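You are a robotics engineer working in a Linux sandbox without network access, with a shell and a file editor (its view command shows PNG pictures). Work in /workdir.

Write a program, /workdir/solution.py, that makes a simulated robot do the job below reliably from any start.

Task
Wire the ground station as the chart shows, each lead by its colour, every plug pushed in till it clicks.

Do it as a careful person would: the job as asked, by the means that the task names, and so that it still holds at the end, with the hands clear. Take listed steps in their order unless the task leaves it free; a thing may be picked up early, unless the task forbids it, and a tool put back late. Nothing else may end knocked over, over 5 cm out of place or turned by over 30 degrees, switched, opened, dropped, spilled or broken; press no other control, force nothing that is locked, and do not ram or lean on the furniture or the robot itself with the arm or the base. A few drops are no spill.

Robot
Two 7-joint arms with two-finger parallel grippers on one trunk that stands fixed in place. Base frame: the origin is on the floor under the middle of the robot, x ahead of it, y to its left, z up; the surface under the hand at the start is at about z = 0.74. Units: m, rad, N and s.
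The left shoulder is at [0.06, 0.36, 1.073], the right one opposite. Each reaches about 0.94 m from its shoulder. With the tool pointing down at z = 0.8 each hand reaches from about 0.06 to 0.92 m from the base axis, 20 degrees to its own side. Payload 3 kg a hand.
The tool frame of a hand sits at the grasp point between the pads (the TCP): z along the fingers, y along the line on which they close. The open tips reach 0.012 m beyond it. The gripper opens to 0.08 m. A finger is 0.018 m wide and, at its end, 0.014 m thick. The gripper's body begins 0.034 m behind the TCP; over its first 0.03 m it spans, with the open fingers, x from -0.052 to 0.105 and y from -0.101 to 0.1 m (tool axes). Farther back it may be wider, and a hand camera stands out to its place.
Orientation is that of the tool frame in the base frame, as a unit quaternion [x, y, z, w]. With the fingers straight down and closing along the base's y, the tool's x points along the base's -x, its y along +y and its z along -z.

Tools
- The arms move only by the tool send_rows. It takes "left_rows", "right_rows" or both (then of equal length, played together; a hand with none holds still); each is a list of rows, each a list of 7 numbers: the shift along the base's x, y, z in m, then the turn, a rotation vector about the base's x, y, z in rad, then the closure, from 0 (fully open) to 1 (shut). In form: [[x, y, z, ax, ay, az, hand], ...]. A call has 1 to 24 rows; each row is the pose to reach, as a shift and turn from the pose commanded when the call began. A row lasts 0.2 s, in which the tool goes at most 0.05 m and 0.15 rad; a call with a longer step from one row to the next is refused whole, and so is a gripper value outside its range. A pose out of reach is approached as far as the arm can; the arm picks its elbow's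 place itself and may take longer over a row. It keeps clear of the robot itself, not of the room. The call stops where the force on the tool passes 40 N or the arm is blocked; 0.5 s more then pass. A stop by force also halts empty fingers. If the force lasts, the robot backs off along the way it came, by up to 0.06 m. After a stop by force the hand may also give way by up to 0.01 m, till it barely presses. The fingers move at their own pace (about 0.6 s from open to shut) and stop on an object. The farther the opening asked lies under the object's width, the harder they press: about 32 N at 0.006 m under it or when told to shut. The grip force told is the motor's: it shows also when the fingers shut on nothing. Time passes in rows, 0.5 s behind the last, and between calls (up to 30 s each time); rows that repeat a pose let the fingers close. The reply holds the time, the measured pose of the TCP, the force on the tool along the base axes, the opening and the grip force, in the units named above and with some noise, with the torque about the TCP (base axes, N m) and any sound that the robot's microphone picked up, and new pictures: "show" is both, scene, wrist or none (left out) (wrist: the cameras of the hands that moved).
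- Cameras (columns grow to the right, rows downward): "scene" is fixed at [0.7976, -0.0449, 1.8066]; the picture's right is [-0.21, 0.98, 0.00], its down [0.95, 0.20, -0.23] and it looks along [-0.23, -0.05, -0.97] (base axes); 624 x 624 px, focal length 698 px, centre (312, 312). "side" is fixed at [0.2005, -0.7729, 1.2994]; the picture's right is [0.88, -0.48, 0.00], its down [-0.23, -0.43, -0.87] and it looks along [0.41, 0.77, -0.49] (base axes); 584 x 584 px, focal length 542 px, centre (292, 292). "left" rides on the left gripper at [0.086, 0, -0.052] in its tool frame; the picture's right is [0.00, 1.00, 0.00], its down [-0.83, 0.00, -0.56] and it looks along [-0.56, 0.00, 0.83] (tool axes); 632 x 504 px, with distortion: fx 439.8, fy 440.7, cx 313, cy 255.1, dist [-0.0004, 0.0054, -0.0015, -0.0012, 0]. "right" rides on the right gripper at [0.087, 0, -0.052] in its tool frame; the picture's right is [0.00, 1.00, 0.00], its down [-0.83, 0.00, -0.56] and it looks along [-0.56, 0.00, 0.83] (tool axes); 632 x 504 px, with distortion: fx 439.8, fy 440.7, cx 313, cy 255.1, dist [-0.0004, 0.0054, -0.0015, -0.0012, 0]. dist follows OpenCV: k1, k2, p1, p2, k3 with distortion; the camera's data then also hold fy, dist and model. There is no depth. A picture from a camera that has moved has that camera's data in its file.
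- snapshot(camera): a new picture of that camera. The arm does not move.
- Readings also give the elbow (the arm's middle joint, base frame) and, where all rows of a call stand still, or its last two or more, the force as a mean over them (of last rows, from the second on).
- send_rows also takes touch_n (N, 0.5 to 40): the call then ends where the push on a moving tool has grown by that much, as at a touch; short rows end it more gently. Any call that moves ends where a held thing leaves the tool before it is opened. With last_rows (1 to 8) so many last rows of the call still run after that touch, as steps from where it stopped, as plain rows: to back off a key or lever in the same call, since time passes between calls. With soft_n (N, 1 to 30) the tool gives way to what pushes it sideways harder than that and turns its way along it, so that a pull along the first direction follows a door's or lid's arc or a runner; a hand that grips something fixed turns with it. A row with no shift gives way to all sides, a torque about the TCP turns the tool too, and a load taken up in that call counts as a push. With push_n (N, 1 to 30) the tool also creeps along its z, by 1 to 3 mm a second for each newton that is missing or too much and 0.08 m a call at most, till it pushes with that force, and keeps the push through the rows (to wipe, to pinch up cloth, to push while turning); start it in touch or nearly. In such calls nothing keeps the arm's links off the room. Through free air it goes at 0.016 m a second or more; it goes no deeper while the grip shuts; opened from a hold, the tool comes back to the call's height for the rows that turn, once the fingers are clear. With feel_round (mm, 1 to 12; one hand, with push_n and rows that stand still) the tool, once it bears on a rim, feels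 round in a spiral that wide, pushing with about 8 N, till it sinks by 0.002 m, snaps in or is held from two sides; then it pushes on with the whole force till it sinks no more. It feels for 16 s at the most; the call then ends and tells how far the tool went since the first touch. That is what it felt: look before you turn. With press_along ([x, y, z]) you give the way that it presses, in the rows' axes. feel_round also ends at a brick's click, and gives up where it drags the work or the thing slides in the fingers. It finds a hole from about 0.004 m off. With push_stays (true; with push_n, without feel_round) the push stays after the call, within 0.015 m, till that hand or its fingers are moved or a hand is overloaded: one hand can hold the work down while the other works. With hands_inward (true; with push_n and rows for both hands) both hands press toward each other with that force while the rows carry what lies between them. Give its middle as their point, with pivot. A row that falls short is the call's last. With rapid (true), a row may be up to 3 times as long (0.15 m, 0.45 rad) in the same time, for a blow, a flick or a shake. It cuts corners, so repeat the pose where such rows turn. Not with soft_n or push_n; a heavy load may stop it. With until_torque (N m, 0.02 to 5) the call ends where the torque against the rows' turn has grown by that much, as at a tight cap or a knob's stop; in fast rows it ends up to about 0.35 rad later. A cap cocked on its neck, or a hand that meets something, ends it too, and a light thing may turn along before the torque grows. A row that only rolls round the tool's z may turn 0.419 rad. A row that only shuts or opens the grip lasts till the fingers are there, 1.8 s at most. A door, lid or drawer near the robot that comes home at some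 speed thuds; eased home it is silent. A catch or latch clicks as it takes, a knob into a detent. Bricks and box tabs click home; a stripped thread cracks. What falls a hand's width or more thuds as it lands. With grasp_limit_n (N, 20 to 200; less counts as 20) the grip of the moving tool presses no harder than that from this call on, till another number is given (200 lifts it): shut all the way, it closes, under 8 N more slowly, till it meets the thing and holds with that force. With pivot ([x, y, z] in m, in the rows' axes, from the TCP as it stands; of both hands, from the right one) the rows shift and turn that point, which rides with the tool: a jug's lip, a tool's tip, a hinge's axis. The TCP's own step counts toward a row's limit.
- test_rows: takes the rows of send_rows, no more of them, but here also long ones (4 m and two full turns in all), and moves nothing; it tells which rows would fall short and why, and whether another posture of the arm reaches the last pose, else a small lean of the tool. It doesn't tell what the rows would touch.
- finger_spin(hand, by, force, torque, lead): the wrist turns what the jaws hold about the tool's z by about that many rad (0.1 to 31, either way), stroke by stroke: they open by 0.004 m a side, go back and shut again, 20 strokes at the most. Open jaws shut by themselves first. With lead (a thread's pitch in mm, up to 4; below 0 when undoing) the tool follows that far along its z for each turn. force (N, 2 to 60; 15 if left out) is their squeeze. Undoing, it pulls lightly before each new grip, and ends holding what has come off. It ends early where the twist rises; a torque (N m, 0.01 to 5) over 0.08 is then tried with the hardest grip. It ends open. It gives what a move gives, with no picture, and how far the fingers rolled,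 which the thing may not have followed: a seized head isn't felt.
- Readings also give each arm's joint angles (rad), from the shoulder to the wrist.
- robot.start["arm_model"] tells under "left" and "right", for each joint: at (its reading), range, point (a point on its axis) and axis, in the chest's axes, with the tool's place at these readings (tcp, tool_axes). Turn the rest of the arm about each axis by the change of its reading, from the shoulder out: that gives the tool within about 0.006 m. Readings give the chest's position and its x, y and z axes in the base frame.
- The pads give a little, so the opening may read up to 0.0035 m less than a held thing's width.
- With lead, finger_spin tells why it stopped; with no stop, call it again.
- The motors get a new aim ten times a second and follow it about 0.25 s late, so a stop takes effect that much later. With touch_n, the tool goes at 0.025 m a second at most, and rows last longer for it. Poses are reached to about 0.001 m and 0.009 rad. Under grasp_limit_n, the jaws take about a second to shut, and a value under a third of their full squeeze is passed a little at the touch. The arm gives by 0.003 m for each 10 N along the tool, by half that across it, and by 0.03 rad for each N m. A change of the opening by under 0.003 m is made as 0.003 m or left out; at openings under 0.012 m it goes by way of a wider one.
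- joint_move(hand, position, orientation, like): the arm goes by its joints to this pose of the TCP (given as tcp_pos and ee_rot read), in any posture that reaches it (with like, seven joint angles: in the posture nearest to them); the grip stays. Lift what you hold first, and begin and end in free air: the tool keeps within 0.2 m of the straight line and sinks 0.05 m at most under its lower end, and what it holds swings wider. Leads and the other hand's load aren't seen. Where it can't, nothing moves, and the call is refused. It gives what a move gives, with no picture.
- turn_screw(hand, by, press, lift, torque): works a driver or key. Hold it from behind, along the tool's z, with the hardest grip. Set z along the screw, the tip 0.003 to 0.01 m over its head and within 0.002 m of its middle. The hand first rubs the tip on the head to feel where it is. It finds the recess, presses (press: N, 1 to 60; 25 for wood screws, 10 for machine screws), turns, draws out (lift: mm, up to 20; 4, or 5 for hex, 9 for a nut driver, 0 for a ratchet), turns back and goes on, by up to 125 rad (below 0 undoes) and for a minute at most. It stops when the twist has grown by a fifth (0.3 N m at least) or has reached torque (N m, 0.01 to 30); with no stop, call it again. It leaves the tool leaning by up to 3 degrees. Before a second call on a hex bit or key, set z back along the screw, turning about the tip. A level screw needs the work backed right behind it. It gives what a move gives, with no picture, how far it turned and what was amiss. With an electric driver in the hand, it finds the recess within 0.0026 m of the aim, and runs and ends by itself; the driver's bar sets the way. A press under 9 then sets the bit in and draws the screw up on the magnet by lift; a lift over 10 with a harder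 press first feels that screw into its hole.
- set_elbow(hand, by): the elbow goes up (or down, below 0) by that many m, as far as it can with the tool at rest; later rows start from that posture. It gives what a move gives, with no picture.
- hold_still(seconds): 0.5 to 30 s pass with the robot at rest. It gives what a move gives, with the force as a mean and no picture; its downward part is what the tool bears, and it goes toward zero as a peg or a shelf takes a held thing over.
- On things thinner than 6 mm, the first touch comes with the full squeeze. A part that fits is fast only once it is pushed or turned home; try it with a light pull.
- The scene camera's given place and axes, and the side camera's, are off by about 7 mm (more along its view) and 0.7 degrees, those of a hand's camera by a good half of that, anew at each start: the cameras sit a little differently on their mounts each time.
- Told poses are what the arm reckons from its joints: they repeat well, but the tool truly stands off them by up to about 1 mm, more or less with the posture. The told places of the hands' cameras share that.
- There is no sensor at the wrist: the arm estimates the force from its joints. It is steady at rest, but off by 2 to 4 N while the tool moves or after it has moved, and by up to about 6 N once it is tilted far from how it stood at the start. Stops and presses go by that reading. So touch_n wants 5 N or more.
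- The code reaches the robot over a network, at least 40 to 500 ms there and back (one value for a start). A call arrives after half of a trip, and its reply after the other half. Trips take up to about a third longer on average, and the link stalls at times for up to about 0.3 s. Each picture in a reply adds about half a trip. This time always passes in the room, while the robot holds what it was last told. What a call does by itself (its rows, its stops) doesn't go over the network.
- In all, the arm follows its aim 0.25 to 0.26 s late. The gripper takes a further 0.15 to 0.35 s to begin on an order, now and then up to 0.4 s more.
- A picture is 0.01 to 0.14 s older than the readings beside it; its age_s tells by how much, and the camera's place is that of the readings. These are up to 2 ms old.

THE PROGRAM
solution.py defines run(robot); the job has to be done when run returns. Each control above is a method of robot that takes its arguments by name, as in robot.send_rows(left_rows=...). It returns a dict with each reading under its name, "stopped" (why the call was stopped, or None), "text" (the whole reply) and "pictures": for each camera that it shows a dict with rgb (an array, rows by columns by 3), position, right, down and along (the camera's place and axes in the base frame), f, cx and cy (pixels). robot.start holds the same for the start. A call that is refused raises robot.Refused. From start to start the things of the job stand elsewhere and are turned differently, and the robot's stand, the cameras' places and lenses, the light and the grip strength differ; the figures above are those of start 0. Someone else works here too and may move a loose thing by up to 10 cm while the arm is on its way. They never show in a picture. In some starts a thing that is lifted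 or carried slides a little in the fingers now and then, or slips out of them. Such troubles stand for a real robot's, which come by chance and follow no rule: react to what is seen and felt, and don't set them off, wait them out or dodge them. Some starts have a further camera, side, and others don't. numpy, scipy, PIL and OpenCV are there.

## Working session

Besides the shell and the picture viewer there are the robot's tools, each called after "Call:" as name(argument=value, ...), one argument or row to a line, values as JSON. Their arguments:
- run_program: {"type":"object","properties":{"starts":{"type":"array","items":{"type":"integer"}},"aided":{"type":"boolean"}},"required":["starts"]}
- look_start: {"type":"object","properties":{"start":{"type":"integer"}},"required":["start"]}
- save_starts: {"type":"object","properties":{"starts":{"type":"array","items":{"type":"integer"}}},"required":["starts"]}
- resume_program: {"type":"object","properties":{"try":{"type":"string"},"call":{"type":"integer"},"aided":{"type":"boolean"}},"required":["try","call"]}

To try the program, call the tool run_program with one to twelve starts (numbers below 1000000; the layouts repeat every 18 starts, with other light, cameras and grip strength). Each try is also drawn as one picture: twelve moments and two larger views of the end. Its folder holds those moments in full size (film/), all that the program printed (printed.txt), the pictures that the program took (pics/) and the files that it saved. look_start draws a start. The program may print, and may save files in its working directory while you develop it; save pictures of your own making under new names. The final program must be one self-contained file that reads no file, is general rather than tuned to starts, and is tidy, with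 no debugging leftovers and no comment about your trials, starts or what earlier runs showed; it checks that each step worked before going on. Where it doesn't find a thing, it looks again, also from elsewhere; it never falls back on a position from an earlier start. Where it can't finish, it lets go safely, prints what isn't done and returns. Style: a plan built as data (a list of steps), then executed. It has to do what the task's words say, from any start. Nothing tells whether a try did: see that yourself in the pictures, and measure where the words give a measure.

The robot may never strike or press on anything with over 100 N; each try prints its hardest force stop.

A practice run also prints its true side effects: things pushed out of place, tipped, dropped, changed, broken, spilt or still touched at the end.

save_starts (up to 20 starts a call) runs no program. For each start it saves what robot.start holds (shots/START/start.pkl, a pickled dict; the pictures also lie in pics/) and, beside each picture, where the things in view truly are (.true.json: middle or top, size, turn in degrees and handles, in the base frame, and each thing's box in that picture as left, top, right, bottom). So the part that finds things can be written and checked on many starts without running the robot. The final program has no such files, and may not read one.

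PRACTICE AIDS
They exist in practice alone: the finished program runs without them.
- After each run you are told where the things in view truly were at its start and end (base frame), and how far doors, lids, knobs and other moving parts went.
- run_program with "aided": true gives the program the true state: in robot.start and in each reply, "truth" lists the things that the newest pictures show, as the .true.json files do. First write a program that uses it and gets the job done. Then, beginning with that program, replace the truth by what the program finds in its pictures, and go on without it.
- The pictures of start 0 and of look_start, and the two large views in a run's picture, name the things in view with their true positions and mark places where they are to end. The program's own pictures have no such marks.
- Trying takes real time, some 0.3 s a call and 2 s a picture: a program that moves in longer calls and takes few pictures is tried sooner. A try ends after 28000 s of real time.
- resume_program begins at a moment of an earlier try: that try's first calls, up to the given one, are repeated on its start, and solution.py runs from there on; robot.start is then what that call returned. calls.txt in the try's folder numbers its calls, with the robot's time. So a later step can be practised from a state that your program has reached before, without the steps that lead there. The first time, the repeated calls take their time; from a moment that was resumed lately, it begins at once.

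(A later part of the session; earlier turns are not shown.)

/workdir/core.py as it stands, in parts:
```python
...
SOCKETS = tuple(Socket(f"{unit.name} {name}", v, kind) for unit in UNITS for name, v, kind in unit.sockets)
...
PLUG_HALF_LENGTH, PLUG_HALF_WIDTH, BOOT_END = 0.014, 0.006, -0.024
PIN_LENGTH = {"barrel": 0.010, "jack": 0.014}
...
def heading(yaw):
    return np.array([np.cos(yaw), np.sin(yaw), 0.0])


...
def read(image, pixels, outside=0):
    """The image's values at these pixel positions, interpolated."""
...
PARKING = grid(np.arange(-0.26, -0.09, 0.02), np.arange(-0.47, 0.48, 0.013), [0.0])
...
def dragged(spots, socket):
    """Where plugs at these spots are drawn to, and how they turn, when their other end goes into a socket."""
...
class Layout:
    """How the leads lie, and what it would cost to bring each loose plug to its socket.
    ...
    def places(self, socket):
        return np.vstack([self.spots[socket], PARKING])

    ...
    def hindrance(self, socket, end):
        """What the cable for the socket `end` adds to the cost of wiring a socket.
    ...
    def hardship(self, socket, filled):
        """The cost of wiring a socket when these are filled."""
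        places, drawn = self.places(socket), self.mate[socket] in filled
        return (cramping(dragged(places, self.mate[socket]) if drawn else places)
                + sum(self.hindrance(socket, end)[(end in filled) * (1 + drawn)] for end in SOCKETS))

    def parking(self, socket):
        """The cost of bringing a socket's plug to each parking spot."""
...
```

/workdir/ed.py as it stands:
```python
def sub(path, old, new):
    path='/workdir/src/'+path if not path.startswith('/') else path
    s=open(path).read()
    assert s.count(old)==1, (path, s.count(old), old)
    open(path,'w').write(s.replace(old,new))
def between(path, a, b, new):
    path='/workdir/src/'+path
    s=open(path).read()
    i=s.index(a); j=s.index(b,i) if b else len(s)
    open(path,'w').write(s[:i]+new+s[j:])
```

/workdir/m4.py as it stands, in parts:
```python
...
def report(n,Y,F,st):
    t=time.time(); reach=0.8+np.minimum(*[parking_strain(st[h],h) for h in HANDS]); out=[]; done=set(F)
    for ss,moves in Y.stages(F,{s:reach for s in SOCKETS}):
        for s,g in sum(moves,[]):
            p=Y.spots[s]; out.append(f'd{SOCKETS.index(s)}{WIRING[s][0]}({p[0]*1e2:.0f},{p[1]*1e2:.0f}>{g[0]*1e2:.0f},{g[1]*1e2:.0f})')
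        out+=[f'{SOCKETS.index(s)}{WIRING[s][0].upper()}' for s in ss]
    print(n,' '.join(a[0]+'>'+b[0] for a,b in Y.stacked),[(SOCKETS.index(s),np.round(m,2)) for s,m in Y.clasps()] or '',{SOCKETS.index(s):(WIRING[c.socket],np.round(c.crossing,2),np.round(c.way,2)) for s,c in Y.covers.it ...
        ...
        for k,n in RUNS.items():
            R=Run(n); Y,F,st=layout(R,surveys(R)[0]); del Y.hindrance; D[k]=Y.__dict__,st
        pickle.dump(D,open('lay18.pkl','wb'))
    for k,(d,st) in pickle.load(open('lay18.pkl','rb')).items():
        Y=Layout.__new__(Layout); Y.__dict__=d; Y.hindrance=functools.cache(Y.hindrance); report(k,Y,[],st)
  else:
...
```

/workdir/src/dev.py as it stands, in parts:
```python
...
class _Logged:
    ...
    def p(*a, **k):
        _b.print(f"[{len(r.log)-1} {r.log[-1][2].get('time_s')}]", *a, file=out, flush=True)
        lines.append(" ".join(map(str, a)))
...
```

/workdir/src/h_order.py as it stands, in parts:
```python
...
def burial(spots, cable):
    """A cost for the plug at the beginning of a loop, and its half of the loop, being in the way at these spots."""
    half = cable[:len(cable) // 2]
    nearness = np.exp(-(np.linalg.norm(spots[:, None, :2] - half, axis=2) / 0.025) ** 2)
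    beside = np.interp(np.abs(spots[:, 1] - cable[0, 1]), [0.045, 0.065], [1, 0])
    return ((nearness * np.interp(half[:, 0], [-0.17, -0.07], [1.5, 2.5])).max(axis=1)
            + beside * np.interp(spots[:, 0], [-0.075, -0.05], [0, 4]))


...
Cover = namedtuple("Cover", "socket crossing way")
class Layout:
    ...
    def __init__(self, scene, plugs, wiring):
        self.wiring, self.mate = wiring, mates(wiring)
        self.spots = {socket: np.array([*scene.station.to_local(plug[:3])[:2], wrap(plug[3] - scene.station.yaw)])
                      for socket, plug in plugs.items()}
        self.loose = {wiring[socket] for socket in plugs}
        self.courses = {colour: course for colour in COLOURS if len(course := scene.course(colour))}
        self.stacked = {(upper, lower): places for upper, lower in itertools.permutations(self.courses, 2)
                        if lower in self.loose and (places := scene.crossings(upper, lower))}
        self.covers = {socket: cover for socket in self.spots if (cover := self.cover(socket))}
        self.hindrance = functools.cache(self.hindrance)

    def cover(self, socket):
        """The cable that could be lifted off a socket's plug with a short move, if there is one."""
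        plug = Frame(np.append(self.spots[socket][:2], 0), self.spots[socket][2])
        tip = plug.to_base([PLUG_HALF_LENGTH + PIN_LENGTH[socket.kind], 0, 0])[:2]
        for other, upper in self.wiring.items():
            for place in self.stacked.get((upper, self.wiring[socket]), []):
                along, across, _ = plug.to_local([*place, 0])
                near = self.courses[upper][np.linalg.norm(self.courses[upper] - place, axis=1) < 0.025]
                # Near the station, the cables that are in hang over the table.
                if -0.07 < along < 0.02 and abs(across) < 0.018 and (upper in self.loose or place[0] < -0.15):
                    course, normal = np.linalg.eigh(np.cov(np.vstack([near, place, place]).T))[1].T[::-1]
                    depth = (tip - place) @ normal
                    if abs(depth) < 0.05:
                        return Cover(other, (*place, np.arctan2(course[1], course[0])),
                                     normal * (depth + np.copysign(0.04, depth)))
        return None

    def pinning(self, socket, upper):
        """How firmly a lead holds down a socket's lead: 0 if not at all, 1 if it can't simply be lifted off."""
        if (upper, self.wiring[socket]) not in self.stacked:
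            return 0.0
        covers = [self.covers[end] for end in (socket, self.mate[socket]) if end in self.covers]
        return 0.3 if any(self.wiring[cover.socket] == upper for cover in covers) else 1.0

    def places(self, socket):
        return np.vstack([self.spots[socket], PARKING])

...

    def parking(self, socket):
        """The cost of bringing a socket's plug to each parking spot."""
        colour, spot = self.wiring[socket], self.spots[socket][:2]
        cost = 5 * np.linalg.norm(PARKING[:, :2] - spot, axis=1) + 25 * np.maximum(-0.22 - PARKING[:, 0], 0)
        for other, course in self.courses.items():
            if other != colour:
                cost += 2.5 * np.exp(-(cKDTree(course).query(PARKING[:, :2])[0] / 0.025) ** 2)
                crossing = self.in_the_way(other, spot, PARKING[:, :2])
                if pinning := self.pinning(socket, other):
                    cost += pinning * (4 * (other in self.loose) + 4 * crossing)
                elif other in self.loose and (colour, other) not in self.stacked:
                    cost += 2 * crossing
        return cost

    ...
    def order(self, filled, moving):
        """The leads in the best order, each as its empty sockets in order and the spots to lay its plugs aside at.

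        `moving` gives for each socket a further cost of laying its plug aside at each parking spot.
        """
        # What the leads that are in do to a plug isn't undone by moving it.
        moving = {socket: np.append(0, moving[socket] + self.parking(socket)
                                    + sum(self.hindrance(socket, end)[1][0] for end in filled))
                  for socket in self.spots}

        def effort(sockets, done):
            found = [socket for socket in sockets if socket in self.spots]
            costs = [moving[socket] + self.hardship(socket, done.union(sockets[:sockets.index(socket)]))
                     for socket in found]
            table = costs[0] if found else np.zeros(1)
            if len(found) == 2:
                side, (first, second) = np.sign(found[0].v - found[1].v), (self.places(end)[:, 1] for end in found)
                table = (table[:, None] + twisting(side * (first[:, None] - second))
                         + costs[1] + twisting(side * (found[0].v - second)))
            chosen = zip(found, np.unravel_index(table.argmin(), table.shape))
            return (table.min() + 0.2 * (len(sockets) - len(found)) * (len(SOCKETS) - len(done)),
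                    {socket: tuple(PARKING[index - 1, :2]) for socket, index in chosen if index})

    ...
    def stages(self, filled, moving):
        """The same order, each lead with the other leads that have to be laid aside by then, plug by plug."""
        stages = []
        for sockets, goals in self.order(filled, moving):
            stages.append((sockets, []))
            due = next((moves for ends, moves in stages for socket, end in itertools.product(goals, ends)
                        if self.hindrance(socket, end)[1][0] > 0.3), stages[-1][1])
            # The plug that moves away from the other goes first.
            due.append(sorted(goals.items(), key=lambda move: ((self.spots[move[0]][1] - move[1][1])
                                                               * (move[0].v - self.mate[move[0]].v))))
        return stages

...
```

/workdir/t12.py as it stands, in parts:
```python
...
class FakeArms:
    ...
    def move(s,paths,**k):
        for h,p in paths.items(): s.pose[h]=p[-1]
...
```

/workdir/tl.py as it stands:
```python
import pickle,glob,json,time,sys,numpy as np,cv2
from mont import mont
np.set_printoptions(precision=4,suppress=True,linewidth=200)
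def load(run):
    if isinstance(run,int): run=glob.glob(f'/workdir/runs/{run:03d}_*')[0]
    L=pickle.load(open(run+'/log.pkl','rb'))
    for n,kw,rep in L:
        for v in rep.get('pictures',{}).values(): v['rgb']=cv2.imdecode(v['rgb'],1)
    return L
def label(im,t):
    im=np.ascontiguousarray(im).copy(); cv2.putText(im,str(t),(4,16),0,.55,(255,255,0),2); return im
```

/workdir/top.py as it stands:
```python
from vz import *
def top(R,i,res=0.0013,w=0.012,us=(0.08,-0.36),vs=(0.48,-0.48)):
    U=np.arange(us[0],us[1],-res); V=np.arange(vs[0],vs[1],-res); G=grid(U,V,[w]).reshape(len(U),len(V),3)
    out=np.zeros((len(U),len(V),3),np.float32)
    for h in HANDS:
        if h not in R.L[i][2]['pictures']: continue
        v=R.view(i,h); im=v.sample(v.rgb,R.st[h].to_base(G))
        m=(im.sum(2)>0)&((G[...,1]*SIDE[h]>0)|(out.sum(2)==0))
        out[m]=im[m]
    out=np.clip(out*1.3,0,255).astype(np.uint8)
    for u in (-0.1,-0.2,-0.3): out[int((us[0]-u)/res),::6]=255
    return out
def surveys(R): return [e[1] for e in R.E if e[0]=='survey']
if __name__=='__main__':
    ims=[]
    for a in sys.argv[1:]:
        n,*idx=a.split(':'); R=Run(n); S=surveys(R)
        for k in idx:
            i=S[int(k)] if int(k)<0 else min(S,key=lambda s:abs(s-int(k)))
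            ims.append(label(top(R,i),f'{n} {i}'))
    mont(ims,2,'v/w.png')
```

View /workdir/v/w.png

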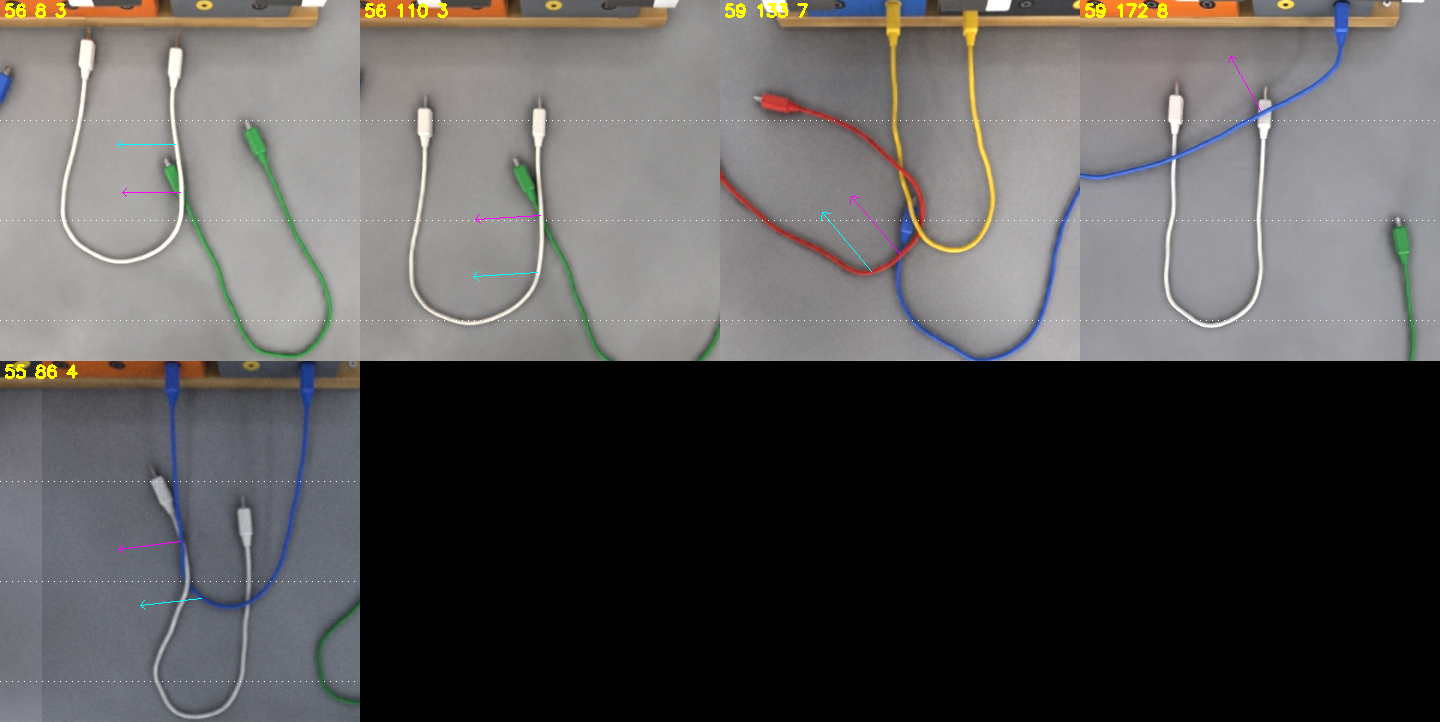

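```bash
cd /workdir && python3 - <<'E'
from ed import *
between('h_order.py','    def cover(self','    def pinning(','''    def around(self, colour, place, radius):
        """The points of a lead near a place, from that place."""
        points = self.courses[colour] - place
        return points[np.linalg.norm(points, axis=1) < radius]

    def cover(self, socket):
        """The cable that could be lifted off a socket's plug with a short move, if there is one."""
        colour, spot, ahead = self.wiring[socket], self.spots[socket][:2], heading(self.spots[socket][2])[:2]
        tip = spot + (PLUG_HALF_LENGTH + PIN_LENGTH[socket.kind]) * ahead
        for other, upper in self.wiring.items():
            for place in self.stacked.get((upper, colour), []):
                along = (place - spot) @ ahead
                near, own = self.around(upper, place, 0.025), self.around(colour, place, 0.06)
                normal, course = np.linalg.eigh(near.T @ near)[1].T
                normal *= np.sign((tip - place) @ normal)
                depth, behind = (tip - place) @ normal, own[own @ ahead < -0.02] @ normal
                # Near the station, the cables that are in hang over the table.
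                if (-0.07 < along < 0.02 and np.linalg.norm(place - spot - along * ahead) < 0.018 and depth < 0.05
                        and (behind + 0.006).sum() < 0 and (upper in self.loose or place[0] < -0.15)):
                    return Cover(other, (*place, np.arctan2(course[1], course[0])), normal * (depth + 0.04))
        return None

''')
sub('h_order.py','[-0.075, -0.05], [0, 4]))','[-0.075, -0.05], [0, 2.5]))')
E
./build.sh dev && rm lay18.pkl && python3 m4.py all | sed 's/([^)]*)//g'; python3 t12.py 012_start56:8:110:135:194 012_start59:30:104:133:172:185:243 012_start55:86:159:172
```

```text
0 g>w b>w   | d5r d0r 1Y 2Y d6g d3g 9B 7B 5R 0R 3G 6G 4W 8W 0.8s
1 r>y w>b   | d6g d3g 9B 7B 0R 5R 1Y 2Y 4W 8W 3G 6G 0.9s
2 y>b w>g  {3: , array)} | d0r d5r 1Y 2Y d4w d8w d6g d3g 9B 7B 4W 8W 3G 6G 5R 0R 0.9s
3    | 1Y 2Y d7b d6g d3g 4W 8W 9B 7B 3G 6G d0r 5R 0R 0.8s
4    | d7b d9b d6g d3g 4W 8W 9B 7B d1y 1Y 2Y 3G 6G d0r d5r 5R 0R 0.9s
5 y>r y>b   | d1y d7b 1Y 2Y d6g d3g 9B 7B 4W 8W 3G 6G 5R 0R 0.9s
6    | d7b 4W 8W 9B 7B d1y 1Y 2Y d6g d3g 3G 6G d0r d5r 5R 0R 0.8s
7 g>w   | d7b d6g d3g 9B 7B 2Y 1Y 4W 8W 3G 6G d0r 5R 0R 0.9s
8 g>w   | d9b d7b d6g d3g 4W 8W 9B 7B d2y 2Y 1Y 3G 6G d0r 5R 0R 0.9s
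9 b>w w>b   | 8W 4W d6g d3g 9B 7B d2y 2Y 1Y 3G 6G d0r d5r 5R 0R 0.9s
10 g>w   | 1Y 2Y d7b 4W 8W d6g d3g 9B 7B 3G 6G 5R 0R 0.9s
11 r>y y>r g>w   | 1Y 2Y d9b 4W 8W d6g d3g 9B 7B 3G 6G 5R 0R 0.9s
12 b>w w>b   | d2y 1Y 2Y d6g d3g 4W 8W 9B 7B 3G 6G d0r d5r 5R 0R 0.9s
13 y>b   | 1Y 2Y d4w d8w d6g d3g 9B 7B 4W 8W 3G 6G d0r 5R 0R 0.9s
14    | d4w d8w d6g d3g 9B 7B 1Y 2Y 8W 4W 3G 6G 5R 0R 0.7s
15 w>b   | d7b d6g d3g 8W 4W 9B 7B 1Y 2Y 3G 6G d0r d5r 5R 0R 0.9s
16    | d7b d6g d3g 4W 8W 9B 7B 1Y 2Y 3G 6G d0r 5R 0R 0.9s
17 r>y y>b b>y b>w [)]  | d4w d6g d3g 9B 7B 4W 8W d0r d5r 5R 0R 1Y 2Y 3G 6G 1.0s
012_start56 8 3 white 
012_start56 110 3 white 
012_start59 133 7 red 
012_start59 172 8 blue the cable on the white plug can't be reached
```

```bash
cd /workdir && python3 - <<'E'
from vz import *
d,st=pickle.load(open('lay18.pkl','rb'))[5]
Y=Layout.__new__(Layout); Y.__dict__=d
S=SOCKETS
print(Y.spots[S[7]],Y.spots[S[9]],Y.stacked)
for e in (1,2,9): print(e,[np.round(np.ravel(h)[0],2) for h in Y.hindrance(S[7],S[e])])
F={S[1],S[2],S[9]}
h=Y.hardship(S[7],F); p=Y.parking(S[7]); i=(h[1:]+p).argmin(); print(h[0],h[1+i],p[i],PARKING[i], dragged(Y.places(S[7])[:1],S[9]))
E
```

```text
[-0.0368  0.0942 -0.5752] [-0.064   0.0062 -0.4547] {('yellow', 'red'): [array([-0.1921,  0.2026]), array([-0.1974,  0.3082]), array([-0.0952,  0.2572])], ('yellow', 'blue'): [array([-0.156 ,  0.1524])]}
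1 [np.float64(0.4), np.float64(0.13), np.float64(0.13)]
2 [np.float64(0.4), np.float64(2.74), np.float64(2.74)]
9 [np.float64(0.0), np.float64(0.0), np.float64(0.0)]
6.86857300267593 0.0011444814116636378 4.538872733293062 [-0.12   0.037  0.   ] [[-0.0368  0.0942  1.0542]]
```

```bash
cd /workdir && python3 - <<'E'
from ed import *
sub('h_order.py','''        self.hindrance = functools.cache(self.hindrance)
''','''        self.hindrance, self.parking = functools.cache(self.hindrance), functools.cache(self.parking)
''')
sub('h_order.py','''    def parking(self, socket):
        """The cost of bringing a socket's plug to each parking spot."""''','''    def parking(self, socket, gone=frozenset()):
        """The cost of bringing a socket's plug to each parking spot, once the leads of some colours are gone."""''')
sub('h_order.py','''            if other != colour:
                cost += 2.5''','''            if other not in (colour, *gone):
                cost += 2.5''')
sub('h_order.py','''        # What the leads that are in do to a plug isn't undone by moving it.
        moving = {socket: np.append(0, moving[socket] + self.parking(socket)
                                    + sum(self.hindrance(socket, end)[1][0] for end in filled))
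                  for socket in self.spots}

        def effort(sockets, done):
            found = [socket for socket in sockets if socket in self.spots]
            costs = [moving[socket] + self.hardship(socket, done.union(sockets[:sockets.index(socket)]))
                     for socket in found]
''','''        def move(socket, done):
            # A lead is moved only after the ones on top of it are in, and that doesn't undo what their loops do to it.
            above = [end for end in done - filled if self.pinning(socket, self.wiring[end]) == 1]
            return np.append(0, moving[socket] + self.parking(socket, frozenset(map(self.wiring.get, above)))
                             + sum(self.hindrance(socket, end)[1][0] for end in (*filled, *above)))

        def effort(sockets, done):
            found = [socket for socket in sockets if socket in self.spots]
            costs = [move(socket, done) + self.hardship(socket, done.union(sockets[:sockets.index(socket)]))
                     for socket in found]
''')
sub('h_order.py','''            stages.append((sockets, []))
            due = next((moves for ends, moves in stages for socket, end in itertools.product(goals, ends)
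''','''            free = max((index + 1 for index, (ends, _) in enumerate(stages)
                        if self.pinning(sockets[0], self.wiring[ends[0]]) == 1), default=0)
            stages.append((sockets, []))
            due = next((moves for ends, moves in stages[free:] for socket, end in itertools.product(goals, ends)
''')
s=open('m4.py').read()
s=s.replace("del Y.hindrance;","del Y.hindrance,Y.parking;").replace("Y.hindrance=functools.cache(Y.hindrance);","Y.hindrance=functools.cache(Y.hindrance); Y.parking=functools.cache(Y.parking);").replace("Y.stages(F,","Y.stages(set(F),")
open('m4.py','w').write(s)
E
./build.sh dev && python3 m4.py all | sed 's/([^)]*)//g' | grep '>'; python3 t12.py 012_start56:8 >/dev/null; cat t10.py | head -30
```

```text
0 g>w b>w   | d5r d0r 1Y 2Y d6g d3g 9B 7B 5R 0R 3G 6G 4W 8W 1.3s
1 r>y w>b   | 4W 8W d9b d6g d3g 9B 7B 0R 5R d1y 1Y 2Y 3G 6G 1.5s
2 y>b w>g  {3: , array)} | d0r d5r 1Y 2Y d7b d4w d8w d6g d3g 9B 7B 4W 8W 3G 6G 5R 0R 1.4s
5 y>r y>b   | d1y 1Y 2Y d7b d9b 4W 8W d6g d3g 9B 7B 3G 6G d0r d5r 5R 0R 1.4s
7 g>w   | d7b d6g d3g 9B 7B 2Y 1Y 4W 8W 3G 6G d0r 5R 0R 1.3s
8 g>w   | d9b d6g d3g 9B 7B d2y 2Y 1Y 3G 6G d4w d8w 4W 8W d0r 5R 0R 1.2s
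9 b>w w>b   | 8W 4W d6g d3g 9B 7B d2y 2Y 1Y 3G 6G d0r d5r 5R 0R 1.4s
10 g>w   | d7b d6g d3g 9B 7B 1Y 2Y 3G 6G d4w d8w 4W 8W 5R 0R 1.2s
11 r>y y>r g>w   | 1Y 2Y d9b d6g d3g 9B 7B 3G 6G d8w d4w 4W 8W d0r 5R 0R 1.6s
12 b>w w>b   | d2y 1Y 2Y d6g d3g 4W 8W d9b 9B 7B 3G 6G d0r d5r 5R 0R 1.4s
13 y>b   | 1Y 2Y d4w d8w d6g d3g 9B 7B 4W 8W 3G 6G d0r 5R 0R 1.2s
15 w>b   | d6g d3g 9B 7B 1Y 2Y 8W 4W 3G 6G d0r d5r 5R 0R 1.3s
17 r>y y>b b>y b>w [)]  | d6g d3g 9B 7B d4w 4W 8W d0r d5r 5R 0R 1Y 2Y 3G 6G 1.5s
# offline smoke test of the planning half of the job on a logged survey
from vz import *
from top import surveys
import time
R=Run('011_start53'); i=surveys(R)[0]
class Rb:
    start=R.L[0][2]
job=Job(Rb()); job.station=R.st; job.wiring=WIRING; job.mate=mates(WIRING); job.reach={h:parking_strain(R.st[h],h) for h in HANDS}
job.look_both=lambda poses:{h:R.view(i,h) for h in HANDS}
sc=job.survey(COLOURS); t=time.time(); plan=make_plan(job,Counter()); print(time.time()-t,[(s.action,[getattr(a,'name',a) for a in s.arguments]) for s in plan if s!=LOOK][:5])
for st in [s for s in plan if s.action=='lay_aside']:
    s,goal=st.arguments; g,taken=job.choose_grip(sc,s,job.plugs[s],HANDS,False); job.arms.pose[g.hand]=g.pose; t=time.time()
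    p=job.free_spot(s,g,taken,closeness(goal)+np.minimum(*job.reach.values()))
    print(s.name,np.round(goal,2),g.hand,g.offset,R.st['left'].to_local(g.pose[:3]).round(3),R.st['left'].to_local(p[:3]).round(3),np.degrees([g.pose[3],p[3]]).round(),round(time.time()-t,2))
    job.layout.handing_over(s,job.filled)
```

```bash
cd /workdir && python3 - <<'E'
from ed import *
sub('h_order.py','''    def places(self, socket):''','''    def tied(self, socket, upper):
        """Whether a plug can't be moved at all without disturbing a lead that lies on its own."""
        return self.pinning(socket, upper) == 1 and any(np.linalg.norm(place - self.spots[socket][:2]) < 0.15
                                                        for place in self.stacked[upper, self.wiring[socket]])

    def places(self, socket):''')
sub('h_order.py','''                    cost += pinning * (4 * (other in self.loose) + 4 * crossing)''','''                    cost += 4 * pinning * crossing + (other in self.loose) * (4 if self.tied(socket, other) else 0.5)''')
sub('h_order.py','if self.pinning(socket, self.wiring[end]) == 1]','if self.tied(socket, self.wiring[end])]')
sub('h_order.py','''                        if self.pinning(sockets[0], self.wiring[ends[0]]) == 1), default=0)''','''                        for socket in goals if self.tied(socket, self.wiring[ends[0]])), default=0)''')
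E
./build.sh dev && python3 m4.py all | grep '>[a-z]'
```

```text
0 g>w b>w   | d5r(-3,15>-10,6) d0r(-4,24>-10,30) 1Y 2Y d6g(-11,-33>-16,-42) d3g(-15,-24>-16,-35) 9B 7B 5R 0R 3G 6G 4W 8W 1.2s
1 r>y w>b   | 4W 8W d9b(-3,-15>-22,-20) d6g(-3,-38>-16,-43) d3g(-3,-29>-10,-37) 9B 7B 0R 5R d1y(-4,17>-10,17) 1Y 2Y 3G 6G 1.4s
2 y>b w>g  {3: ('white', array([-0.17, -0.19, -3.09]), array([-0.  ,  0.05]))} | d7b(-3,8>-10,6) d0r(-5,32>-14,38) d5r(-10,24>-10,31) 1Y 2Y d4w(-3,-9>-10,-7) d8w(-4,-18>-10,-20) d6g(-12,-26>-18,-40) d3g(-16,-18>-20,-34) 9B 7B 4W 8W 3G 6G 5R 0R 1.3s
5 y>r y>b   | d1y(-2,17>-10,19) 1Y 2Y d7b(-4,9>-18,9) d9b(-6,1>-22,2) 4W 8W d6g(-17,-34>-18,-39) d3g(-20,-26>-22,-33) 9B 7B 3G 6G d0r(-9,36>-14,38) d5r(-5,28>-10,31) 5R 0R 1.5s
7 g>w   | d7b(-4,7>-10,6) d6g(-6,-24>-16,-39) d3g(-11,-16>-22,-33) 9B 7B 2Y 1Y 4W 8W 3G 6G d0r(-6,36>-12,32) 5R 0R 1.4s
8 g>w   | d9b(-7,1>-22,-3) d7b(-11,9>-22,4) d6g(-22,-25>-22,-39) d3g(-19,-16>-22,-33) 4W 8W 9B 7B d2y(-3,15>-10,17) 2Y 1Y 3G 6G d0r(-4,37>-14,38) 5R 0R 1.4s
9 b>w w>b   | 8W 4W d6g(-15,-38>-16,-43) d3g(-10,-30>-12,-37) 9B 7B d2y(-8,15>-10,15) 2Y 1Y 3G 6G d0r(-0,36>-14,38) d5r(-5,28>-10,31) 5R 0R 1.5s
10 g>w   | d7b(-5,3>-10,2) d6g(-16,-31>-20,-43) d3g(-20,-25>-14,-37) d4w(-9,-16>-22,-12) d8w(-5,-24>-10,-21) 9B 7B 1Y 2Y 3G 6G 4W 8W 5R 0R 1.5s
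11 r>y y>r g>w   | 1Y 2Y d9b(-6,-12>-10,-12) d6g(-5,-41>-16,-43) d3g(-4,-32>-10,-37) d4w(-4,-20>-10,-20) d8w(-3,-29>-22,-26) 9B 7B 3G 6G 4W 8W d0r(-12,37>-14,36) 5R 0R 1.5s
12 b>w w>b   | d2y(-3,10>-10,10) 1Y 2Y d6g(-7,-33>-16,-40) d3g(-12,-26>-20,-34) 4W 8W d9b(-6,-15>-20,-22) 9B 7B 3G 6G d0r(-8,37>-14,39) d5r(-2,30>-10,32) 5R 0R 1.4s
13 y>b   | 1Y 2Y d4w(-3,-13>-10,-8) d8w(-8,-21>-10,-20) d6g(-15,-37>-16,-39) d3g(-15,-28>-22,-33) 9B 7B 4W 8W 3G 6G d0r(-6,39>-14,39) 5R 0R 1.3s
15 w>b   | d7b(-8,4>-18,9) d6g(-12,-33>-16,-39) d3g(-16,-25>-22,-33) 8W 4W 9B 7B 1Y 2Y 3G 6G d0r(4,42>-14,43) d5r(8,35>-10,35) 5R 0R 1.3s
17 r>y y>b b>y b>w [(2, array([-0.12, -0.05]))]  | d6g(-8,-37>-16,-43) d3g(-8,-28>-10,-37) 9B 7B d4w(-5,-13>-10,-7) 4W 8W d0r(-8,32>-12,32) d5r(-3,25>-10,26) 5R 0R 1Y 2Y 3G 6G 1.6s
```

Call:
run_program(
  starts=[74,77,83,87,89,72,73,78],
)

```text
start 74: the program ran to its end; ended at 1092 s after 333 calls; force stops 0; side effects: none; picture: runs/013_start74/film.png
truly, at the start (base frame, m): yellow lead middle [0.352, 0.229, 0.743]; yellow plug middle [0.492, 0.191, 0.746], turned -125.0 degrees; yellow plug middle [0.419, 0.108, 0.747], turned -129.0 degrees; green lead middle [0.335, -0.267, 0.743]; green plug middle [0.433, -0.172, 0.746], turned -65.0 degrees; green plug middle [0.471, -0.254, 0.746], turned -65.0 degrees; white lead middle [0.429, -0.119, 0.745]; white plug middle [0.561, -0.083, 0.746], turned -95.0 degrees; white plug middle [0.553, -0.173, 0.746], turned -95.0 degrees; red lead middle [0.409, 0.359, 0.743]; red plug middle [0.542, 0.327, 0.746], turned -123.0 degrees; red plug middle [0.493, 0.251, 0.746], turned -123.0 degrees; blue lead middle [0.424, 0.096, 0.743]; blue plug middle [0.56, 0.088, 0.746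], turned -114.0 degrees; blue plug middle [0.525, 0.005, 0.746], turned -113.0 degrees
truly, at the end (base frame, m): yellow lead middle [0.451, 0.168, 0.758]; yellow plug middle [0.578, 0.219, 0.782], turned -90.0 degrees; yellow plug middle [0.578, 0.147, 0.782], turned -90.0 degrees; green lead middle [0.453, 0.013, 0.759]; green plug middle [0.576, 0.095, 0.782], turned -90.0 degrees; green plug middle [0.576, -0.077, 0.782], turned -90.0 degrees; white lead middle [0.461, -0.082, 0.761]; white plug middle [0.578, 0.043, 0.782], turned -90.0 degrees; white plug middle [0.578, -0.202, 0.782], turned -90.0 degrees; red lead middle [0.469, 0.123, 0.765]; red plug middle [0.576, 0.271, 0.782], turned -90.0 degrees; red plug middle [0.575, -0.025, 0.783], turned -91.0 degrees; blue lead middle [0.45, -0.196, 0.761]; blue plug middle [0.576, -0.129, 0.782], turned -90.0 degrees; blue plug middle [0.576, -0.254, 0.782], turned -90.0 degrees
real 1014s cpu 75s; All plugs are in. | robot 1091.8

start 77: the program ran to its end; ended at 1078 s after 340 calls; force stops 0; side effects: none; picture: runs/013_start77/film.png
truly, at the start (base frame, m): yellow lead middle [0.594, 0.242, 0.746]; yellow plug middle [0.718, 0.173, 0.746], turned -143.0 degrees; yellow plug middle [0.635, 0.109, 0.747], turned -133.0 degrees; green lead middle [0.44, -0.338, 0.742]; green plug middle [0.545, -0.251, 0.746], turned -70.0 degrees; green plug middle [0.576, -0.336, 0.746], turned -70.0 degrees; white lead middle [0.522, -0.13, 0.743]; white plug middle [0.655, -0.091, 0.746], turned -93.0 degrees; white plug middle [0.651, -0.181, 0.746], turned -93.0 degrees; red lead middle [0.554, 0.269, 0.743]; red plug middle [0.648, 0.368, 0.746], turned -63.0 degrees; red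 plug middle [0.69, 0.288, 0.746], turned -64.0 degrees; blue lead middle [0.573, 0.111, 0.743]; blue plug middle [0.705, 0.103, 0.746], turned -123.0 degrees; blue plug middle [0.676, 0.016, 0.746], turned -116.0 degrees
truly, at the end (base frame, m): yellow lead middle [0.653, 0.1, 0.772]; yellow plug middle [0.728, 0.219, 0.782], turned -89.0 degrees; yellow plug middle [0.728, 0.146, 0.782], turned -88.0 degrees; green lead middle [0.602, 0.009, 0.762]; green plug middle [0.725, 0.095, 0.783], turned -89.0 degrees; green plug middle [0.726, -0.077, 0.782], turned -90.0 degrees; white lead middle [0.611, -0.08, 0.756]; white plug middle [0.728, 0.043, 0.782], turned -90.0 degrees; white plug middle [0.728, -0.202, 0.782], turned -90.0 degrees; red lead middle [0.634, 0.135, 0.763]; red plug middle [0.726, 0.271, 0.782], turned -89.0 degrees; red plug middle [0.726, -0.025, 0.782], turned -91.0 degrees; blue lead middle [0.664, -0.106, 0.773]; blue plug middle [0.725, -0.128, 0.782], turned -93.0 degrees; blue plug middle [0.725, -0.253, 0.782], turned -94.0 degrees
real 1045s cpu 73s; All plugs are in. | robot 1078.1

start 83: the program ran to its end; ended at 688 s after 225 calls; force stops 0; side effects: none; picture: runs/013_start83/film.png
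truly, at the start (base frame, m): yellow lead middle [0.34, 0.217, 0.743]; yellow plug middle [0.473, 0.179, 0.746], turned -124.0 degrees; yellow plug middle [0.422, 0.105, 0.746], turned -124.0 degrees; green lead middle [0.419, -0.347, 0.744]; green plug middle [0.553, -0.316, 0.746], turned -91.0 degrees; green plug middle [0.541, -0.406, 0.746], turned -98.0 degrees; white lead middle [0.429, -0.249, 0.743]; white plug middle [0.555, -0.193, 0.746], turned -84.0 degrees; white plug middle [0.564, -0.282, 0.746], turned -85.0 degrees; red lead middle [0.351, 0.301, 0.743]; red plug middle [0.466, 0.376, 0.746], turned -76.0 degrees; red plug middle [0.488, 0.289, 0.746], turned -77.0 degrees; blue lead middle [0.394, -0.13, 0.743]; blue plug middle [0.492, -0.035, 0.746], turned -65.0 degrees; blue plug middle [0.53, -0.117, 0.746], turned -65.0 degrees
truly, at the end (base frame, m): yellow lead middle [0.449, 0.175, 0.759]; yellow plug middle [0.578, 0.219, 0.782], turned -90.0 degrees; yellow plug middle [0.578, 0.147, 0.782], turned -90.0 degrees; green lead middle [0.452, 0.012, 0.76]; green plug middle [0.576, 0.095, 0.782], turned -90.0 degrees; green plug middle [0.576, -0.077, 0.782], turned -90.0 degrees; white lead middle [0.46, -0.081, 0.76]; white plug middle [0.578, 0.043, 0.782], turned -90.0 degrees; white plug middle [0.578, -0.202, 0.782], turned -90.0 degrees; red lead middle [0.469, 0.123, 0.764]; red plug middle [0.576, 0.271, 0.782], turned -90.0 degrees; red plug middle [0.576, -0.025, 0.782], turned -91.0 degrees; blue lead middle [0.45, -0.198, 0.76]; blue plug middle [0.576, -0.129, 0.782], turned -90.0 degrees; blue plug middle [0.576, -0.254, 0.782], turned -90.0 degrees
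real 658s cpu 45s; All plugs are in. | robot 687.7

start 87: the program ran to its end; ended at 726 s after 241 calls; force stops 0; side effects: none; picture: runs/013_start87/film.png
truly, at the start (base frame, m): yellow lead middle [0.457, 0.208, 0.743]; yellow plug middle [0.594, 0.226, 0.746], turned -101.0 degrees; yellow plug middle [0.577, 0.138, 0.746], turned -101.0 degrees; green lead middle [0.381, -0.335, 0.743]; green plug middle [0.48, -0.241, 0.746], turned -66.0 degrees; green plug middle [0.517, -0.323, 0.746], turned -66.0 degrees; white lead middle [0.443, -0.025, 0.743]; white plug middle [0.58, 0.004, 0.746], turned -97.0 degrees; white plug middle [0.567, -0.085, 0.746], turned -97.0 degrees; red lead middle [0.579, 0.351, 0.743]; red plug middle [0.676, 0.432, 0.746], turned -59.0 degrees; red plug middle [0.722, 0.355, 0.746], turned -59.0 degrees; blue lead middle [0.43, 0.006, 0.743]; blue plug middle [0.559, 0.048, 0.746], turned -92.0 degrees; blue plug middle [0.56, -0.042, 0.746], turned -93.0 degrees
truly, at the end (base frame, m): yellow lead middle [0.5, 0.174, 0.759]; yellow plug middle [0.628, 0.219, 0.782], turned -90.0 degrees; yellow plug middle [0.628, 0.147, 0.782], turned -90.0 degrees; green lead middle [0.502, 0.012, 0.76]; green plug middle [0.626, 0.095, 0.782], turned -90.0 degrees; green plug middle [0.626, -0.077, 0.782], turned -90.0 degrees; white lead middle [0.514, -0.097, 0.76]; white plug middle [0.628, 0.043, 0.782], turned -90.0 degrees; white plug middle [0.628, -0.202, 0.782], turned -90.0 degrees; red lead middle [0.521, 0.133, 0.766]; red plug middle [0.626, 0.271, 0.782], turned -91.0 degrees; red plug middle [0.626, -0.025, 0.782], turned -90.0 degrees; blue lead middle [0.507, -0.16, 0.762];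 blue plug middle [0.626, -0.129, 0.782], turned -90.0 degrees; blue plug middle [0.625, -0.254, 0.782], turned -90.0 degrees
real 674s cpu 65s; All plugs are in. | robot 725.6

start 89: the program ran to its end; ended at 699 s after 238 calls; force stops 0; side effects: none; picture: runs/013_start89/film.png
truly, at the start (base frame, m): yellow lead middle [0.326, -0.012, 0.743]; yellow plug middle [0.414, 0.095, 0.746], turned -59.0 degrees; yellow plug middle [0.463, 0.019, 0.746], turned -62.0 degrees; green lead middle [0.332, -0.424, 0.743]; green plug middle [0.458, -0.373, 0.746], turned -87.0 degrees; green plug middle [0.462, -0.463, 0.746], turned -87.0 degrees; white lead middle [0.349, -0.225, 0.743]; white plug middle [0.494, -0.219, 0.746], turned -115.0 degrees; white plug middle [0.455, -0.3, 0.746], turned -115.0 degrees; red lead middle [0.385, 0.108, 0.743]; red plug middle [0.458, 0.224, 0.746], turned -51.0 degrees; red plug middle [0.514, 0.154, 0.746], turned -51.0 degrees; blue lead middle [0.292, -0.108, 0.743]; blue plug middle [0.429, -0.094, 0.746], turned -102.0 degrees; blue plug middle [0.407, -0.182, 0.746], turned -104.0 degrees; wiring chart middle [0.757, -0.046, 0.873], turned -89.0 degrees
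truly, at the end (base frame, m): yellow lead middle [0.4, 0.074, 0.758]; yellow plug middle [0.528, 0.119, 0.782], turned -90.0 degrees; yellow plug middle [0.528, 0.047, 0.782], turned -90.0 degrees; green lead middle [0.402, -0.088, 0.76]; green plug middle [0.526, -0.005, 0.782], turned -90.0 degrees; green plug middle [0.526, -0.177, 0.782], turned -90.0 degrees; white lead middle [0.411, -0.187, 0.76]; white plug middle [0.528, -0.057, 0.782], turned -90.0 degrees; white plug middle [0.528, -0.302, 0.782], turned -90.0 degrees; red lead middle [0.419, 0.023, 0.765]; red plug middle [0.526, 0.171, 0.782], turned -90.0 degrees; red plug middle [0.526, -0.125, 0.782], turned -91.0 degrees; blue lead middle [0.399, -0.289, 0.761]; blue plug middle [0.525, -0.229, 0.782], turned -91.0 degrees; blue plug middle [0.525, -0.354, 0.782], turned -91.0 degrees
real 688s cpu 57s; All plugs are in. | robot 699.1

start 72: the program ran to its end; ended at 817 s after 234 calls; force stops 0; side effects: none; picture: runs/013_start72/film.png
truly, at the start (base frame, m): yellow lead middle [0.43, 0.052, 0.742]; yellow plug middle [0.567, 0.075, 0.746], turned -99.0 degrees; yellow plug middle [0.552, -0.013, 0.746], turned -99.0 degrees; green lead middle [0.496, -0.379, 0.744]; green plug middle [0.595, -0.285, 0.746], turned -66.0 degrees; green plug middle [0.632, -0.368, 0.746], turned -66.0 degrees; white lead middle [0.525, -0.306, 0.743]; white plug middle [0.603, -0.185, 0.746], turned -53.0 degrees; white plug middle [0.661, -0.275, 0.746], turned -58.0 degrees; red lead middle [0.576, 0.157, 0.743]; red plug middle [0.697, 0.201, 0.746], turned -81.0 degrees; red plug middle [0.711, 0.112, 0.746], turned -81.0 degrees; blue lead middle [0.541, -0.202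, 0.744]; blue plug middle [0.658, -0.123, 0.746], turned -76.0 degrees; blue plug middle [0.672, -0.217, 0.746], turned -69.0 degrees; wiring chart middle [0.978, -0.132, 0.873], turned -91.0 degrees
truly, at the end (base frame, m): yellow lead middle [0.6, 0.147, 0.76]; yellow plug middle [0.728, 0.169, 0.782], turned -90.0 degrees; yellow plug middle [0.728, 0.097, 0.782], turned -90.0 degrees; green lead middle [0.602, -0.038, 0.761]; green plug middle [0.726, 0.045, 0.782], turned -90.0 degrees; green plug middle [0.726, -0.127, 0.783], turned -90.0 degrees; white lead middle [0.611, -0.126, 0.76]; white plug middle [0.728, -0.007, 0.782], turned -90.0 degrees; white plug middle [0.728, -0.252, 0.782], turned -90.0 degrees; red lead middle [0.621, 0.079, 0.761]; red plug middle [0.726, 0.221, 0.782], turned -90.0 degrees; red plug middle [0.725, -0.075, 0.782], turned -91.0 degrees; blue lead middle [0.602, -0.228, 0.758]; blue plug middle [0.725, -0.179, 0.781], turned -90.0 degrees; blue plug middle [0.726, -0.304, 0.782], turned -91.0 degrees
real 720s cpu 53s; All plugs are in. | robot 816.6

start 73: the program ran to its end; ended at 644 s after 200 calls; force stops 0; side effects: none; picture: runs/013_start73/film.png
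truly, at the start (base frame, m): yellow lead middle [0.461, 0.284, 0.743]; yellow plug middle [0.605, 0.278, 0.746], turned -110.0 degrees; yellow plug middle [0.562, 0.198, 0.746], turned -106.0 degrees; green lead middle [0.482, -0.21, 0.743]; green plug middle [0.615, -0.179, 0.746], turned -96.0 degrees; green plug middle [0.606, -0.269, 0.746], turned -96.0 degrees; white lead middle [0.396, -0.023, 0.744]; white plug middle [0.532, -0.002, 0.747], turned -99.0 degrees; white plug middle [0.519, -0.087, 0.746], turned -104.0 degrees; red lead middle [0.436, 0.339, 0.744]; red plug middle [0.553, 0.408, 0.746], turned -78.0 degrees; red plug middle [0.572, 0.32, 0.747], turned -78.0 degrees; blue lead middle [0.476, -0.034, 0.743]; blue plug middle [0.59, 0.041, 0.746], turned -76.0 degrees; blue plug middle [0.612, -0.047, 0.746], turned -76.0 degrees
truly, at the end (base frame, m): yellow lead middle [0.5, 0.297, 0.76]; yellow plug middle [0.628, 0.319, 0.782], turned -90.0 degrees; yellow plug middle [0.628, 0.247, 0.782], turned -90.0 degrees; green lead middle [0.502, 0.111, 0.761]; green plug middle [0.626, 0.195, 0.782], turned -90.0 degrees; green plug middle [0.626, 0.023, 0.783], turned -90.0 degrees; white lead middle [0.515, 0.0, 0.762]; white plug middle [0.628, 0.143, 0.782], turned -89.0 degrees; white plug middle [0.628, -0.102, 0.782], turned -90.0 degrees; red lead middle [0.517, 0.226, 0.764]; red plug middle [0.624, 0.37, 0.782], turned -87.0 degrees; red plug middle [0.625, 0.076, 0.782], turned -93.0 degrees; blue lead middle [0.506, -0.063, 0.76]; blue plug middle [0.626, -0.029, 0.782], turned -90.0 degrees; blue plug middle [0.626, -0.154, 0.782], turned -90.0 degrees
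real 610s cpu 48s; All plugs are in. | robot 643.5

start 78: the program ran to its end; ended at 832 s after 274 calls; force stops 0; side effects: none; picture: runs/013_start78/film.png
truly, at the start (base frame, m): yellow lead middle [0.459, 0.184, 0.743]; yellow plug middle [0.593, 0.147, 0.746], turned -124.0 degrees; yellow plug middle [0.542, 0.073, 0.746], turned -124.0 degrees; green lead middle [0.559, -0.442, 0.743]; green plug middle [0.686, -0.39, 0.746], turned -87.0 degrees; green plug middle [0.691, -0.48, 0.746], turned -87.0 degrees; white lead middle [0.432, -0.232, 0.743]; white plug middle [0.565, -0.193, 0.746], turned -92.0 degrees; white plug middle [0.561, -0.282, 0.746], turned -92.0 degrees; red lead middle [0.475, 0.343, 0.743]; red plug middle [0.607, 0.309, 0.746], turned -124.0 degrees; red plug middle [0.557, 0.234, 0.746], turned -124.0 degrees; blue lead middle [0.385, -0.075, 0.743]; blue plug middle [0.505, -0.009, 0.746], turned -81.0 degrees; blue plug middle [0.52, -0.098, 0.746], turned -81.0 degrees; wiring chart middle [0.867, 0.067, 0.873], turned -87.0 degrees
truly, at the end (base frame, m): yellow lead middle [0.5, 0.119, 0.759]; yellow plug middle [0.628, 0.169, 0.782], turned -90.0 degrees; yellow plug middle [0.628, 0.097, 0.782], turned -90.0 degrees; green lead middle [0.502, -0.039, 0.759]; green plug middle [0.626, 0.045, 0.782], turned -89.0 degrees; green plug middle [0.626, -0.127, 0.782], turned -90.0 degrees; white lead middle [0.511, -0.137, 0.759]; white plug middle [0.628, -0.007, 0.782], turned -90.0 degrees; white plug middle [0.628, -0.252, 0.782], turned -90.0 degrees; red lead middle [0.519, 0.073, 0.765]; red plug middle [0.626, 0.221, 0.782], turned -90.0 degrees; red plug middle [0.626, -0.075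, 0.782], turned -90.0 degrees; blue lead middle [0.514, -0.196, 0.767]; blue plug middle [0.626, -0.179, 0.782], turned -90.0 degrees; blue plug middle [0.626, -0.304, 0.782], turned -90.0 degrees
real 727s cpu 66s; All plugs are in. | robot 831.6
```

```bash
cd /workdir && python3 tr.py '013_start7[347]' | cut -c1-150; python3 top.py 013_start77:7:20:50:80:110:140:170:-1
```

```text
== 013_start73
  ok: 4w 8wc d9bt d6g d3gt 9b 7b 0r 5r
    123 DRAW_BACK [-0 0.15] #1yellow
    125 choose_grip -> (G(5 L [-103 195 13 -25° 3°] off72 shift))
    130 free_spot -> [-167 179 13 -25° 3°]
    134 < l row8 touch None
  ok: 1y 2y 3g 6g
  INSPECT 0:-0.8 1:1.4 2:1.5 5:0. 6:0.7 7:0.4 3:0.4 4:0.4 8:-0.4 9:-0.
    200 All plugs are in.
== 013_start74
  ok: d7bt d0r d5r 1y
    58 WIRE #2yellow
    60 choose_grip -> (G(6 R [-261 179 13 118° 3°] off120 shift))
    66 free_spot -> [-308 207 13 118° 3°]
    72 choose_grip -> (G(1 L [-268 137 15 -89° 3°] off2 D crowded side))
    76 < l row1 touch None
    76 take -> None
    81 choose_grip -> (G(3 L [-279 139 18 -99° 3°] off2 D crowded side))
    88 held [-0 0 1 -0 3] 0.108
    92 push_home -> True
  ok: d9b d4wt d8w
    130 UNCOVER #3green
    131 choose_grip -> (G(13 R [-192 -204 13 44° 3°] off40 shift crowded side))
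    131 choose_grip -> (G(6 R [-272 -200 14 146° 11°] off72 shift))
    143 UNCOVER #3green
    144 choose_grip -> (G(10 R [-141 -205 13 -27° 3°] off56 shift))
    144 choose_grip -> (G(6 R [-225 -174 13 -19° 3°] off64 shift))
    149 < r row6 touch None
    150 take -> None
    152 Step uncover failed: the cable on the green plug couldn't be lifted off
  ok: d6g d3gt d7b d9b 4w 8w
    238 WIRE #3green
    240 choose_grip -> (G(1 R [-230 -195 14 37° 3°] off2 D))
    247 held [-0 -0. 0 0 0] 0.103
    250 held [-0 0. 1 -0. 0] 0.1
    255 push_home -> True
  ok: 6g 9b 7b 5r 0r
  INSPECT 0:0.6 1:1.6 2:1.7 5:1.6 6:0.4 7:0.2 3:0.6 4:0.5 8:-0.1 9:0.1
    333 All plugs are in.
== 013_start77
    7 DRAW_BACK [-0 0.19] #1yellow
    9 choose_grip -> (G(6 L [-111 280 13 -44° 3°] off144 shift))
    13 < l row4 touch None
    14 take -> None
    19 choose_grip -> (G(6 L [-80 232 13 -33° 3°] off88 shift))
    24 free_spot -> [-196 351 13 -33° 3°]
  ok: d9b d7bt d7b 4w 8w d7b d6g d3g 9b
    144 WIRE #7blue
    146 choose_grip -> (G(5 L [-223 40 13 -88° 3°] off88 shift))
    151 free_spot -> [-254 -66 13 -88° 3°]
    157 choose_grip -> (G(1 R [-202 -9 17 27° 3°] off2 D crowded))
    164 held [-0 0. 1 -0 -1] 0.119
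    168 push_home -> True
  ok: d2yc d5rt d0r 0r 5r
    235 WIRE #1yellow
    237 choose_grip -> (G(5 L [-187 53 13 58° 3°] off64 shift))
    243 free_spot -> [-245 43 13 58° 3°]
    245 < l row3 touch None
    249 choose_grip -> (G(0 L [-212 99 15 56° 3°] off2 D))
    256 held [-2 -0 0 0 -0] 0.113
    261 push_home -> True
    261 WIRE #2yellow
    264 choose_grip -> (G(0 L [-214 48 15 -203° 3°] off2 D))
    270 carry -> False
    270 free_spot -> [-140 91 14 -278° 2°]
    276 put_back -> None
    281 choose_grip -> (G(2 L [-141 89 19 65° 11°] off2 D crowded))
    288 held [ 3 -0 2 0 -12] 0.106
    292 push_home -> True
    293 WIRE #3green
    295 choose_grip -> (G(0 R [-222 -327 15 9° 11°] off2 D))
    302 held [-0 0. -0. -0 8] 0.115
    302 measure_held -> None
    302 push_home -> False
    302 free_spot -> [-202 89 15 -0° 11°]
    306 put_back -> None
    308 choose_grip -> (G(0 L [-195 90 15 33° 3°] off2 D))
    314 held [-0 -0 1. 0 0] 0.114
    319 push_home -> True
  ok: 6g
  INSPECT 0:0.1 1:0.9 2:1. 5:0.8 6:0.2 7:-0.1 3:-0.2 4:-0.4 8:-0.5 9:-0.4
    340 All plugs are in.
```

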